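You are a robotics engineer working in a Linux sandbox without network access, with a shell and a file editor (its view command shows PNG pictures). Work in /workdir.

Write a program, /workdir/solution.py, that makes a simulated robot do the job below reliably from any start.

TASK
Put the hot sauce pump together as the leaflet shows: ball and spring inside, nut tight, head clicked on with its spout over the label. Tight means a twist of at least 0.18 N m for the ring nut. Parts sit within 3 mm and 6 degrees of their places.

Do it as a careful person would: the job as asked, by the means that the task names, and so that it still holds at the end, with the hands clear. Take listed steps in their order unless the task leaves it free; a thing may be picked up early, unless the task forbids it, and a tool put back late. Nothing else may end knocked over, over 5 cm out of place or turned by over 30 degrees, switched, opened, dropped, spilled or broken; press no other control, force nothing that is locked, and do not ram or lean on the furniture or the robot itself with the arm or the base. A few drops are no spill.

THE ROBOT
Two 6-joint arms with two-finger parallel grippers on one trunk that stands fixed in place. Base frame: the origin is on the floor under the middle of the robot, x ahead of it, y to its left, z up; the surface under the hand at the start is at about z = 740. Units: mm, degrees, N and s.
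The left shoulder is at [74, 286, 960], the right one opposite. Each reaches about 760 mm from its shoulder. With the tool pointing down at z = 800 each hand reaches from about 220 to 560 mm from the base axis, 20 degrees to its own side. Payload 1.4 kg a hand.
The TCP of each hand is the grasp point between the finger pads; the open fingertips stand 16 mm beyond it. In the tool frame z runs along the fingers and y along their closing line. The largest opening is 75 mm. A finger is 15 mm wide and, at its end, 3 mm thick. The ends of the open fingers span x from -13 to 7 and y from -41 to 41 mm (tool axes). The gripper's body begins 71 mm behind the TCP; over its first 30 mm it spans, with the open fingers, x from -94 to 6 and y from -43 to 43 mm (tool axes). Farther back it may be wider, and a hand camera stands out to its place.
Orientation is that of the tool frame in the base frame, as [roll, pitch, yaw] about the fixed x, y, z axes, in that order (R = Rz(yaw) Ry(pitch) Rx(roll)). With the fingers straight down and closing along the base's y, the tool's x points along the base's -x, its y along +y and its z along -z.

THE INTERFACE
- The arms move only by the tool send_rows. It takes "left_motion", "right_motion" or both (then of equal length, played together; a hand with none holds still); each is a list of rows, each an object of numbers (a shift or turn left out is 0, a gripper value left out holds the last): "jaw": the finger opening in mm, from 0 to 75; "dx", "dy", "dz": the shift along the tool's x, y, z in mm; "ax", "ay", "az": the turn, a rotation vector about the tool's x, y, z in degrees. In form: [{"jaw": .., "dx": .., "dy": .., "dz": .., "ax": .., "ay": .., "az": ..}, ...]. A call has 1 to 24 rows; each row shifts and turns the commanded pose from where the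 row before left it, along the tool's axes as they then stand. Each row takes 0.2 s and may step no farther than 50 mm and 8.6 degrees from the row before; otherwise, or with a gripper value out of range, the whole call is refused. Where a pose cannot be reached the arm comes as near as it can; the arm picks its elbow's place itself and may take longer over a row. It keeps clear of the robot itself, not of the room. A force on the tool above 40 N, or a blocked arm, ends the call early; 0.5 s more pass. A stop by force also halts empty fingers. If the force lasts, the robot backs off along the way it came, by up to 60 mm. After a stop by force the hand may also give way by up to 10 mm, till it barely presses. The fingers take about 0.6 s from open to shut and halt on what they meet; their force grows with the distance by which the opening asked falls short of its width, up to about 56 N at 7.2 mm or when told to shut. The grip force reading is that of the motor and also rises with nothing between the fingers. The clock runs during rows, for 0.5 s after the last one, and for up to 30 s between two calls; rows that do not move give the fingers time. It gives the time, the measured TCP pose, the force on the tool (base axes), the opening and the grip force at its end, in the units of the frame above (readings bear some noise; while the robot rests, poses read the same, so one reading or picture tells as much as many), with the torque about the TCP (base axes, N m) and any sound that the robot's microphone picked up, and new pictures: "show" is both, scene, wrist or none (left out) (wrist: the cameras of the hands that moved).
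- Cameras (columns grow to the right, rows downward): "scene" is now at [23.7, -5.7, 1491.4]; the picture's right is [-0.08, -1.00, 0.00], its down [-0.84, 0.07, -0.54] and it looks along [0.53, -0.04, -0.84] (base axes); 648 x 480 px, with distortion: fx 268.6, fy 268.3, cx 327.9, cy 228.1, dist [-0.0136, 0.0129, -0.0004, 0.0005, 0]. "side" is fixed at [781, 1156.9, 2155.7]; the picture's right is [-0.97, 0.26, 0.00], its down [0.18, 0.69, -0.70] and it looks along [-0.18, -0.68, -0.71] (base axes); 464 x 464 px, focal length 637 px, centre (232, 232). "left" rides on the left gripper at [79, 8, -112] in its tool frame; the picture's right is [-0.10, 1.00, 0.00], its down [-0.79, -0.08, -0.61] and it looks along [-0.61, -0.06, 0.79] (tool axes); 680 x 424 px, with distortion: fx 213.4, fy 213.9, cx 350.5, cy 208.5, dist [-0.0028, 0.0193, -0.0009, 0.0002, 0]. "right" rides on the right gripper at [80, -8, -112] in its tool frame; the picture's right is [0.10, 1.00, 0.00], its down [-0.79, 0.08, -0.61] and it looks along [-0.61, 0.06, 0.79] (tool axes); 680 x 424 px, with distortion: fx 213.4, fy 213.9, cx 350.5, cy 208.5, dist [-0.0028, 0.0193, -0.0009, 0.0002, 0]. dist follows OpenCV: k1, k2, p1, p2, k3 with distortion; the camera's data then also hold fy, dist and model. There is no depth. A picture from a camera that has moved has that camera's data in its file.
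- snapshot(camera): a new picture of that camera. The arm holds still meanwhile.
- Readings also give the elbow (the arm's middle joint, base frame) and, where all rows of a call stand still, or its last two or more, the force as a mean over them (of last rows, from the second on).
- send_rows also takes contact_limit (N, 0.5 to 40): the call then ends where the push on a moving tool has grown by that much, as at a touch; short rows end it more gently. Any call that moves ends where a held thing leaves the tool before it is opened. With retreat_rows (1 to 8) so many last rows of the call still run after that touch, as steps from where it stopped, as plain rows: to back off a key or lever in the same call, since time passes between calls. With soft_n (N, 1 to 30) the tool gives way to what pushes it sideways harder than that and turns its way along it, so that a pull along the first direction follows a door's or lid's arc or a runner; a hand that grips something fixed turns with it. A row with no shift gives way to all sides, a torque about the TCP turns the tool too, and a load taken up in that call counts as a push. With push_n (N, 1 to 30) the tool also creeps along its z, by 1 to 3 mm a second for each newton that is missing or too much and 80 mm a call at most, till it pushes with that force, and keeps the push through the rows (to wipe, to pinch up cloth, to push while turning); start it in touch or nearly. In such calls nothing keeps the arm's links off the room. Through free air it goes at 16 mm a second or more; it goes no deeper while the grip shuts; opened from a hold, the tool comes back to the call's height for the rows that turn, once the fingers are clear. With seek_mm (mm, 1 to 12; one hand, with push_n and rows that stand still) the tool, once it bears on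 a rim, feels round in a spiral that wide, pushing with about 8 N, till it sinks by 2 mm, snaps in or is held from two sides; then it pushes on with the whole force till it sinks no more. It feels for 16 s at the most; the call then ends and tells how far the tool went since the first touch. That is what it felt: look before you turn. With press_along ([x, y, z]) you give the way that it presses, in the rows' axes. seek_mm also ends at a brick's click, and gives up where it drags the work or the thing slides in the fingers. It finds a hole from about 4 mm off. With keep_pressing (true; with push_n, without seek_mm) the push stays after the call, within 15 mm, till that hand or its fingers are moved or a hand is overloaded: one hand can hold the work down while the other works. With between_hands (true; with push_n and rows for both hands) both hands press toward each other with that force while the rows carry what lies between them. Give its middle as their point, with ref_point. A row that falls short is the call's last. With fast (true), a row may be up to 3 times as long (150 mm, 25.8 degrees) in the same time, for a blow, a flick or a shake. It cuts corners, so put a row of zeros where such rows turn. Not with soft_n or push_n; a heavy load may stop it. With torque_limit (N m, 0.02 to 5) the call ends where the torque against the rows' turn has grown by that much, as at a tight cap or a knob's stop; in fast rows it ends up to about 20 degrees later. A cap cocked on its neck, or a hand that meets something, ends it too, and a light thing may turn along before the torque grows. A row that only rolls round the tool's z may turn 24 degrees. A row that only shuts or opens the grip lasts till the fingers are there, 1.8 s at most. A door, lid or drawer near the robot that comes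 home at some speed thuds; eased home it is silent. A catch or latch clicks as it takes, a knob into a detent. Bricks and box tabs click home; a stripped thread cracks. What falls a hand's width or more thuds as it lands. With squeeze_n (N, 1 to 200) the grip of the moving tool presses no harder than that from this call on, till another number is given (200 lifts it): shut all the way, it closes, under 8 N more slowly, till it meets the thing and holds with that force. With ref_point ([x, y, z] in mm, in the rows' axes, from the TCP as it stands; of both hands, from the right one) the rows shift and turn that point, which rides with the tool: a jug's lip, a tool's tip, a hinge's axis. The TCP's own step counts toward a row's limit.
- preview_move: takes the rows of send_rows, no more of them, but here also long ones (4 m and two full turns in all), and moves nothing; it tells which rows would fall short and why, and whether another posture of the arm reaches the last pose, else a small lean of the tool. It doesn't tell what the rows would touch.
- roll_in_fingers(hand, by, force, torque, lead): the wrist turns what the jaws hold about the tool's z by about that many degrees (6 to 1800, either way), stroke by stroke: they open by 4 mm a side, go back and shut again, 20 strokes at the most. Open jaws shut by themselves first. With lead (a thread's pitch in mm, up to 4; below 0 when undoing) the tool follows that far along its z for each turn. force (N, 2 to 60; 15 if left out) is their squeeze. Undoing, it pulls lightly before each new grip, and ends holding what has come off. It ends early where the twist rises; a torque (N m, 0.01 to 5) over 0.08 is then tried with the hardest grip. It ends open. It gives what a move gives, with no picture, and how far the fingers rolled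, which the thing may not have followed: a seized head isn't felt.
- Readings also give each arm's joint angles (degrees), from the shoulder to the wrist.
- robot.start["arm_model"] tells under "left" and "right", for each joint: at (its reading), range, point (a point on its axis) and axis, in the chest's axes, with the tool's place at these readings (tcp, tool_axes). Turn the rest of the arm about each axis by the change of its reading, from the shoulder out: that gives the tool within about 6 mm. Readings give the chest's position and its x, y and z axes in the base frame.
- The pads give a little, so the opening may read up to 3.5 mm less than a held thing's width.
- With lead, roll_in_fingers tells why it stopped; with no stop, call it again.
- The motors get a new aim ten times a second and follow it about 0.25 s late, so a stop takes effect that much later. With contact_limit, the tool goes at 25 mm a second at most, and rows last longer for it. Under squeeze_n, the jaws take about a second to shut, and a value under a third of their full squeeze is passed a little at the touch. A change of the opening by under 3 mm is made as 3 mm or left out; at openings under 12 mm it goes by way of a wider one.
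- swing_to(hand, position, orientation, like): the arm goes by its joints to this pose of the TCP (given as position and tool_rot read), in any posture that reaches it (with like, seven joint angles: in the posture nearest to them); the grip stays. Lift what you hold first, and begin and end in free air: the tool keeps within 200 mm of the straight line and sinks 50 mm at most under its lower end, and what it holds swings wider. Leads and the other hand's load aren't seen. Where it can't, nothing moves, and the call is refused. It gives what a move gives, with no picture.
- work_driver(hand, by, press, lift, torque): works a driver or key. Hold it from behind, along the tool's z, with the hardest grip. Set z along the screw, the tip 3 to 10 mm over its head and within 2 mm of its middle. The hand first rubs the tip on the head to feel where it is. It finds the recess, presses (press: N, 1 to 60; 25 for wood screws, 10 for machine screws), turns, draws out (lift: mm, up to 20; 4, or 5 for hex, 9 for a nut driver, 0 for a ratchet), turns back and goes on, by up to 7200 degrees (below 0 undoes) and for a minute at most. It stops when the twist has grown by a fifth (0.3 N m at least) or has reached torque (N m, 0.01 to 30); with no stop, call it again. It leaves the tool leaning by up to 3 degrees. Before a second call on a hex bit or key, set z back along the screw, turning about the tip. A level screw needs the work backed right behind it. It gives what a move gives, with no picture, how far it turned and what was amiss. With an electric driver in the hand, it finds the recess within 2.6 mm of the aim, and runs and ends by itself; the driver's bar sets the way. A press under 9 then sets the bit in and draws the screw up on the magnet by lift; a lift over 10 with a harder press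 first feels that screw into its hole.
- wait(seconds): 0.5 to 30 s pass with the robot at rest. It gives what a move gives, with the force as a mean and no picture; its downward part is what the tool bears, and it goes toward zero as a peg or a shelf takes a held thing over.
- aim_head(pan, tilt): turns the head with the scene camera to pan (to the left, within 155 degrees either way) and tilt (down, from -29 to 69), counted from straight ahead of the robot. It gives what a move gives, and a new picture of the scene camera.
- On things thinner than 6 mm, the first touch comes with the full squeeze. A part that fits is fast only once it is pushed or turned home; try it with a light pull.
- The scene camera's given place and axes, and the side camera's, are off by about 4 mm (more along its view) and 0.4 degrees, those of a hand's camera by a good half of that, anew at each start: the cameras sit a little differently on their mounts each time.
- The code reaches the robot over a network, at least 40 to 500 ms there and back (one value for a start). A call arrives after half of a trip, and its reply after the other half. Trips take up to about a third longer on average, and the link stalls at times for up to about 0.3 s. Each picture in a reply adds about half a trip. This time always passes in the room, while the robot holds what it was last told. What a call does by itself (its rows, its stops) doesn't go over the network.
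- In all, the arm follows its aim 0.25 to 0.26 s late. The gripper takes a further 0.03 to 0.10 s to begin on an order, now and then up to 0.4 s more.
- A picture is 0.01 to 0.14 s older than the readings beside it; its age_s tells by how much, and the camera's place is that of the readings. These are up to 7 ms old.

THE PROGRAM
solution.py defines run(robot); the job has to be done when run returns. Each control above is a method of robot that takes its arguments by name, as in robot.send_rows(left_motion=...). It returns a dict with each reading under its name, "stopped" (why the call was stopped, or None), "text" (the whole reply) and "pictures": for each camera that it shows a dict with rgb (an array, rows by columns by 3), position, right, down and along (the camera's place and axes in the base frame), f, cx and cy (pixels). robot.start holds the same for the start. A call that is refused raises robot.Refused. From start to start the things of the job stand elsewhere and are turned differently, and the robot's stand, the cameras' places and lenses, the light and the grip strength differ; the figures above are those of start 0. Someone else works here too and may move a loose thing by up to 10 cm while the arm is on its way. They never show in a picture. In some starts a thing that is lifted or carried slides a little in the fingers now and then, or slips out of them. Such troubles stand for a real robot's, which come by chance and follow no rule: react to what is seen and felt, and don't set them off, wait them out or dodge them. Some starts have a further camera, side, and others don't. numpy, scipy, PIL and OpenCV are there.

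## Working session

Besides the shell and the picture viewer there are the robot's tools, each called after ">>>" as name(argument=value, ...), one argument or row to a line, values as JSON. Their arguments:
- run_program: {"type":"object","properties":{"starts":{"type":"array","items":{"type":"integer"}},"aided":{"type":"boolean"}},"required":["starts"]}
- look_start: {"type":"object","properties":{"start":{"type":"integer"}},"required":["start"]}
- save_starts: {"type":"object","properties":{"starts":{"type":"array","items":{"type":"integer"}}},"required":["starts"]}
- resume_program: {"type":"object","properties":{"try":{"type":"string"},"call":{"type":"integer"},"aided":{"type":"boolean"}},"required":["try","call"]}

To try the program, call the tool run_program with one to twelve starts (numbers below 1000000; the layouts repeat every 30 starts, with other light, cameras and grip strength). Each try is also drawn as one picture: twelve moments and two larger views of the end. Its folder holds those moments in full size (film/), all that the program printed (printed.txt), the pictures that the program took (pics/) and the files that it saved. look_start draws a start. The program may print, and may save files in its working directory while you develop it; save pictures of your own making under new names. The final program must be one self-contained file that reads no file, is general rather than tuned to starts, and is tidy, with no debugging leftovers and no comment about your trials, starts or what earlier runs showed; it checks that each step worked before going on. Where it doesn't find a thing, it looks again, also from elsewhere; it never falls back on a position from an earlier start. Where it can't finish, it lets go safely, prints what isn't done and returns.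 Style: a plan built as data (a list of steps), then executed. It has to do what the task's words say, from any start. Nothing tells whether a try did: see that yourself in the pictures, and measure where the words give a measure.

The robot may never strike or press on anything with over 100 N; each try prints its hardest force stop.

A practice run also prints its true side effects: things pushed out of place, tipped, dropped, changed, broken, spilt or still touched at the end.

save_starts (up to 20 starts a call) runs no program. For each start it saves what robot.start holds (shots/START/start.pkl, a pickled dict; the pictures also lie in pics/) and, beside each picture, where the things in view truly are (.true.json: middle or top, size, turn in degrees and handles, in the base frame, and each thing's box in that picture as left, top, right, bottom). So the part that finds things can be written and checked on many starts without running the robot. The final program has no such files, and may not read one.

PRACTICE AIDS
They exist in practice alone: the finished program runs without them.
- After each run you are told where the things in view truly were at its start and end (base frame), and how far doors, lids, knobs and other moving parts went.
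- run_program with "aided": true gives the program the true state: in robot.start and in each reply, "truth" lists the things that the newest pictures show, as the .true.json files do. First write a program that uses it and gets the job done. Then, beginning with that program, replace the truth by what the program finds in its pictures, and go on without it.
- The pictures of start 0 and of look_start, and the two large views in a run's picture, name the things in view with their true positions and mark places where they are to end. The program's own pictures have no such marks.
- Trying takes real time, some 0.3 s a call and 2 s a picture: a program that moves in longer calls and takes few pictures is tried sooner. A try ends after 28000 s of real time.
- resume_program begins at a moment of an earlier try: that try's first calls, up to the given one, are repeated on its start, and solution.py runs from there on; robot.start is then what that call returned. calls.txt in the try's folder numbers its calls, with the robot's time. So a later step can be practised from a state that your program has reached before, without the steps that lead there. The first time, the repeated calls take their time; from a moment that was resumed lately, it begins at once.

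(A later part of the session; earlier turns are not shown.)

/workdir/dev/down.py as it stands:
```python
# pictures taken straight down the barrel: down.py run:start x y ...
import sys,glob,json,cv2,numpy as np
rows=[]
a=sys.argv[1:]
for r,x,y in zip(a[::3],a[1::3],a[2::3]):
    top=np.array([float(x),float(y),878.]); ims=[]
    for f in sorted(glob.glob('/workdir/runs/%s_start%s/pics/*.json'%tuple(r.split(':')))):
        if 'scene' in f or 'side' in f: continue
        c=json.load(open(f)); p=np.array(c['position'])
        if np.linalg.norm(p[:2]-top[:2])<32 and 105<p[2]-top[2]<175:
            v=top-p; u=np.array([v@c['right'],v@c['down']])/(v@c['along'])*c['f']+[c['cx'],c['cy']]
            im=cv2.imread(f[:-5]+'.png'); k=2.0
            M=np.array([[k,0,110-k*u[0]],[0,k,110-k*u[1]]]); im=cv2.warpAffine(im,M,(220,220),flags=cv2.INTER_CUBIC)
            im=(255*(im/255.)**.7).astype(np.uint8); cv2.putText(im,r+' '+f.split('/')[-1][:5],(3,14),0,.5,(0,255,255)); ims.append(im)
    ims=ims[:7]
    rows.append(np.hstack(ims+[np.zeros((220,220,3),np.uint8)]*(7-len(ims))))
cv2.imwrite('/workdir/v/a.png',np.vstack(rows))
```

```bash
cd /workdir && python dev/down.py 070:3040 306 -64 070:3041 317 -62 070:3044 315 -64 070:3047 298 36 070:3049 314 -37 070:3052 306 -71; for d in runs/070_start*; do echo -n "$(basename $d): "; awk '{if($4=="roll_in_fingers") printf "%s(%.0fs) ", $1, $2-p; p=$2}' $d/calls.txt; echo; done; md5sum solution.py runs/070_start3040/solution.py runs/069_start3030/solution.py
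python - <<'E'
import cv2,glob,numpy as np
ims=[]
for d in sorted(glob.glob('/workdir/runs/069_start*')+glob.glob('/workdir/runs/070_start*')):
    i=cv2.imread(d+'/film.png'); c=cv2.resize(i[600:1000,50:590],None,fx=.72,fy=.72,interpolation=cv2.INTER_AREA); cv2.putText(c,d[-4:],(4,20),0,.7,(0,255,255),2); ims.append(c)
cv2.imwrite('/workdir/v/b.png',np.vstack([np.hstack(ims[k:k+4]) for k in range(0,12,4)]))
E
```

```text
070_start3040: 353(15s) 357(14s) 
070_start3041: 328(16s) 332(15s) 
070_start3044: 373(16s) 377(15s) 
070_start3047: 387(15s) 391(14s) 
070_start3049: 353(16s) 357(15s) 
070_start3052: 336(16s) 341(15s) 
271f54b3a81b71377413e9d2f4b04f80  solution.py
271f54b3a81b71377413e9d2f4b04f80  runs/070_start3040/solution.py
271f54b3a81b71377413e9d2f4b04f80  runs/069_start3030/solution.py
```

View /workdir/v/a.png

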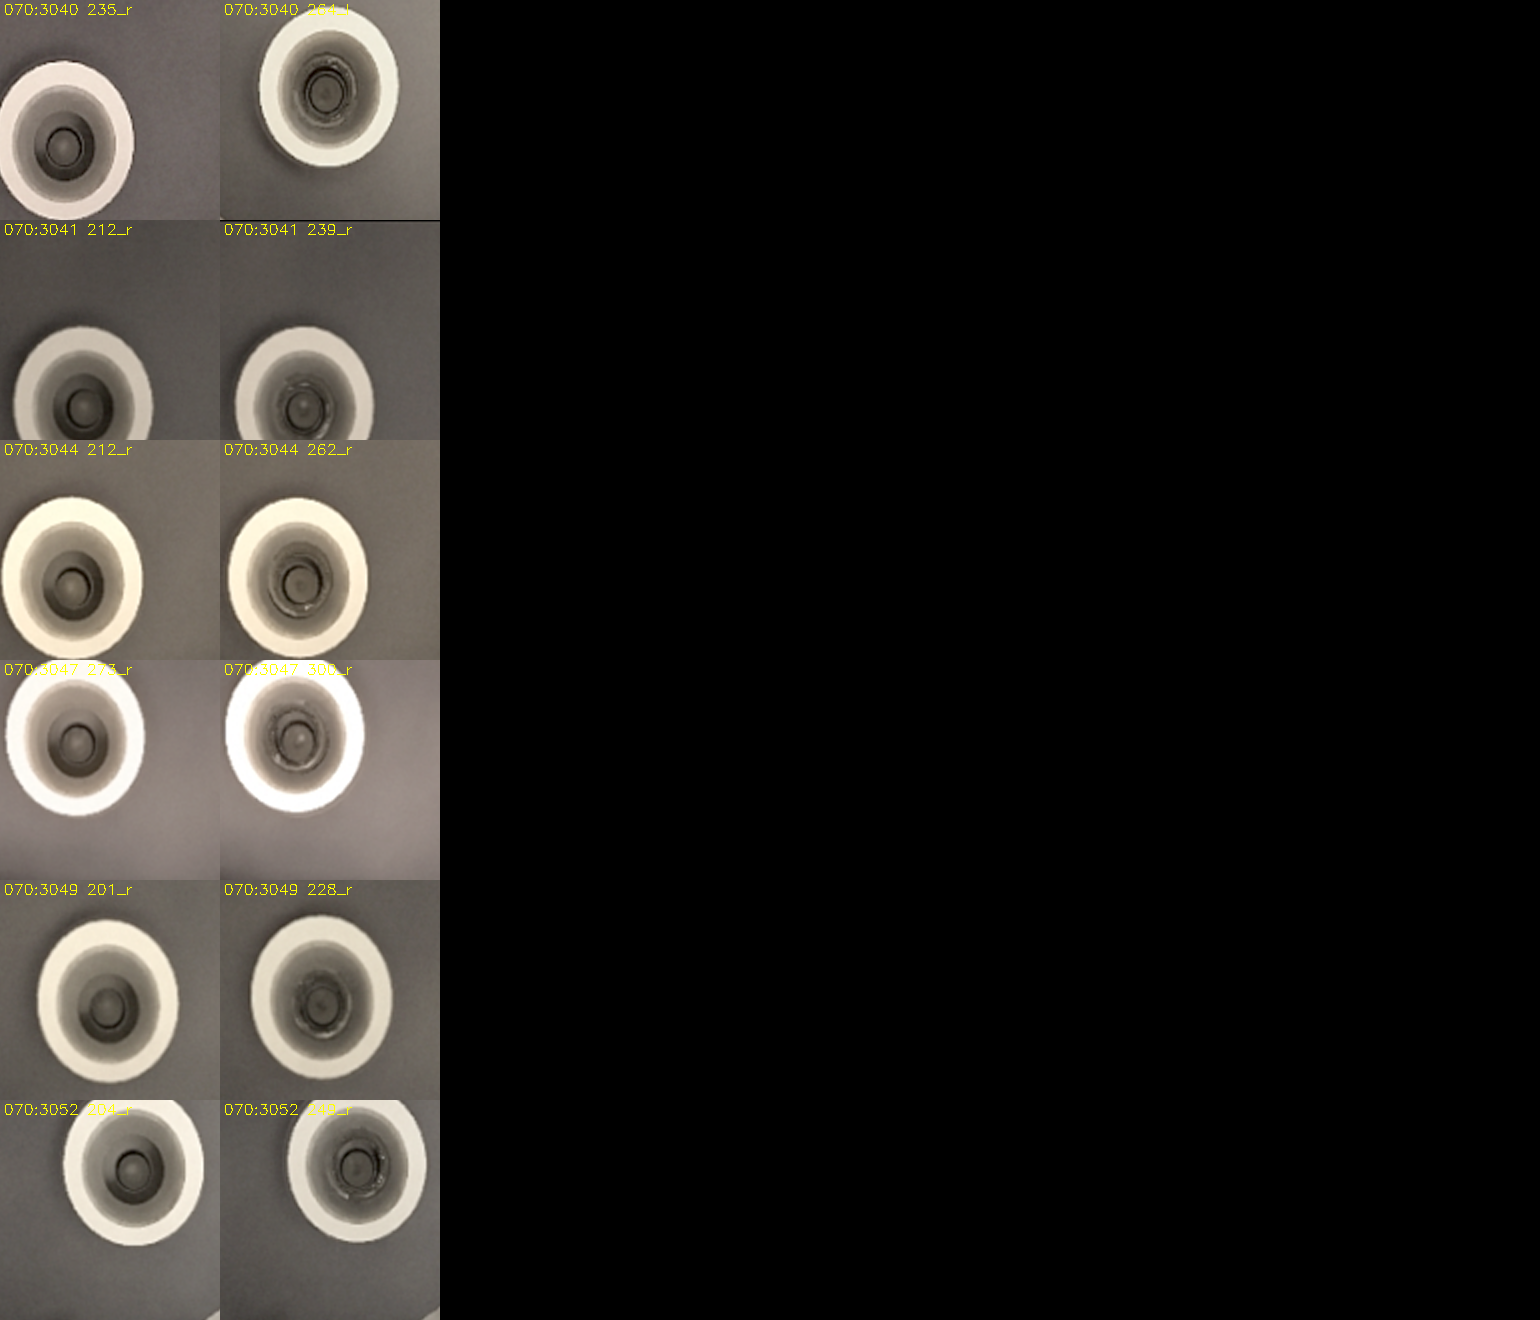

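View /workdir/v/b.png

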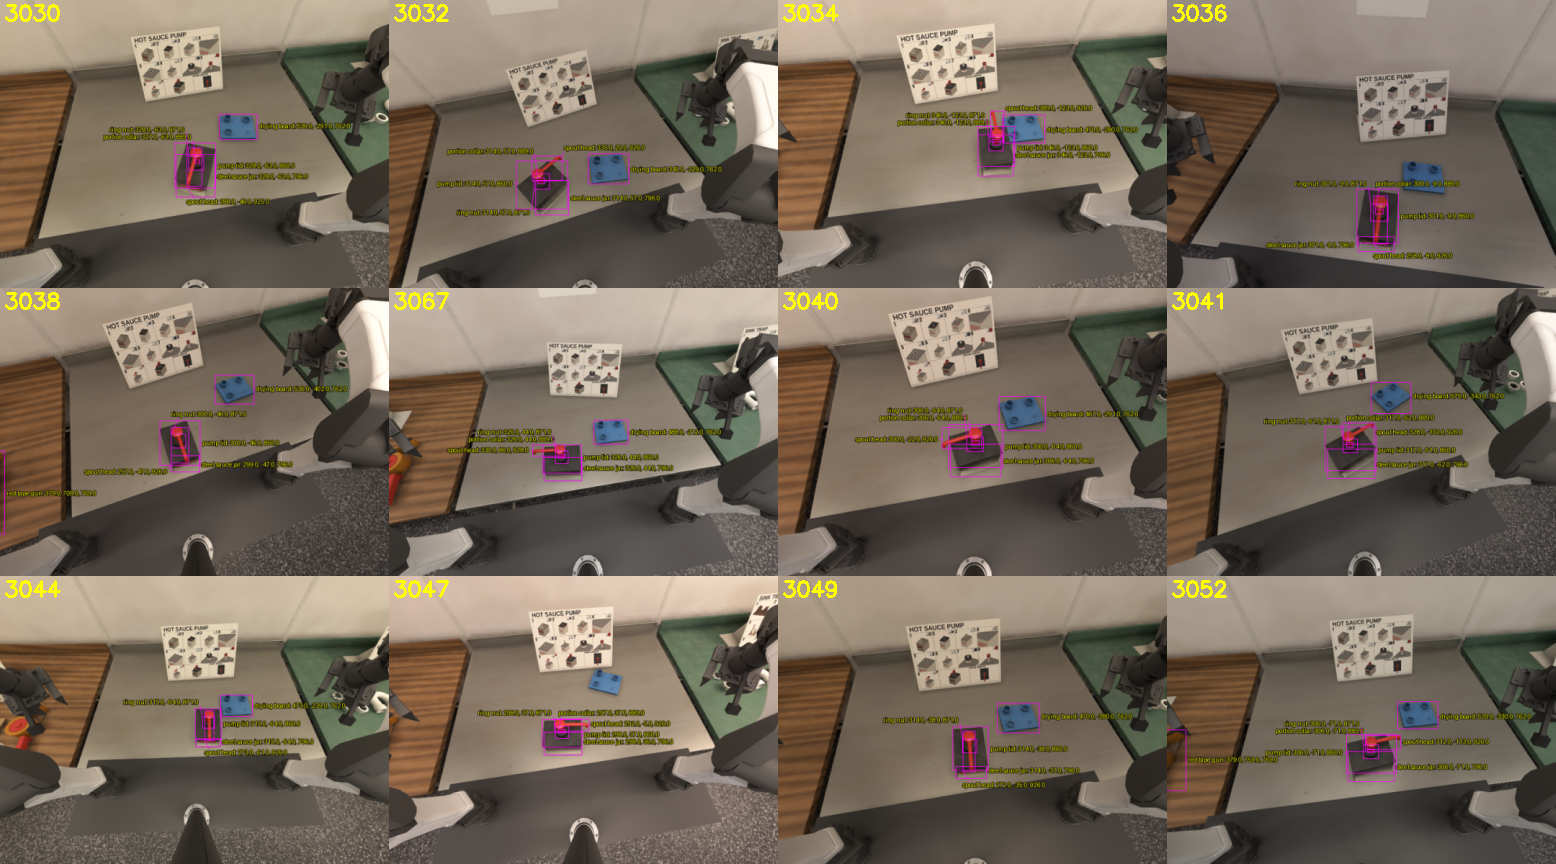

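```bash
cd /workdir && grep -n -i -E "\bnote\(|truth|pickle|\bopen\(|imwrite|trial|start [0-9]|debug|todo" solution.py | head; echo "--"; sed -n 1,25p solution.py; grep -n "print(" solution.py; md5sum solution.py bak/20/solution.py
```

```text
--
"""Puts the hot sauce pump together as its leaflet shows.

The hands' cameras find the parts and keep watching them: each part's shape is fitted to the pictures, and a Kalman
filter draws from these fits both where the parts are and how far the arms stand from their readings. The job itself
is the list PLAN at the end of this file. Each step checks its outcome, and is tried again if that is not right.
"""

import copy
import itertools
import math
from dataclasses import dataclass, replace
from functools import cached_property

import cv2
import numpy as np
from scipy import ndimage
from scipy.spatial.transform import Rotation

# --------------------------------------------------------------------------- geometry (mm, degrees)

X, Y, Z = np.eye(3)
TABLE = 740.0


def norm(v):
2296:                    print(f"putting the {name} back: {trouble}")
2485:            print(f"The {name} slipped out over its place.")
2819:            print(f"{step.what}: {trouble}")
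2827:            print("Not done: " + "; ".join(step.what for step in PLAN[index:]) + ".")
2830:    print("The pump is together.")
271f54b3a81b71377413e9d2f4b04f80  solution.py
271f54b3a81b71377413e9d2f4b04f80  bak/20/solution.py
```

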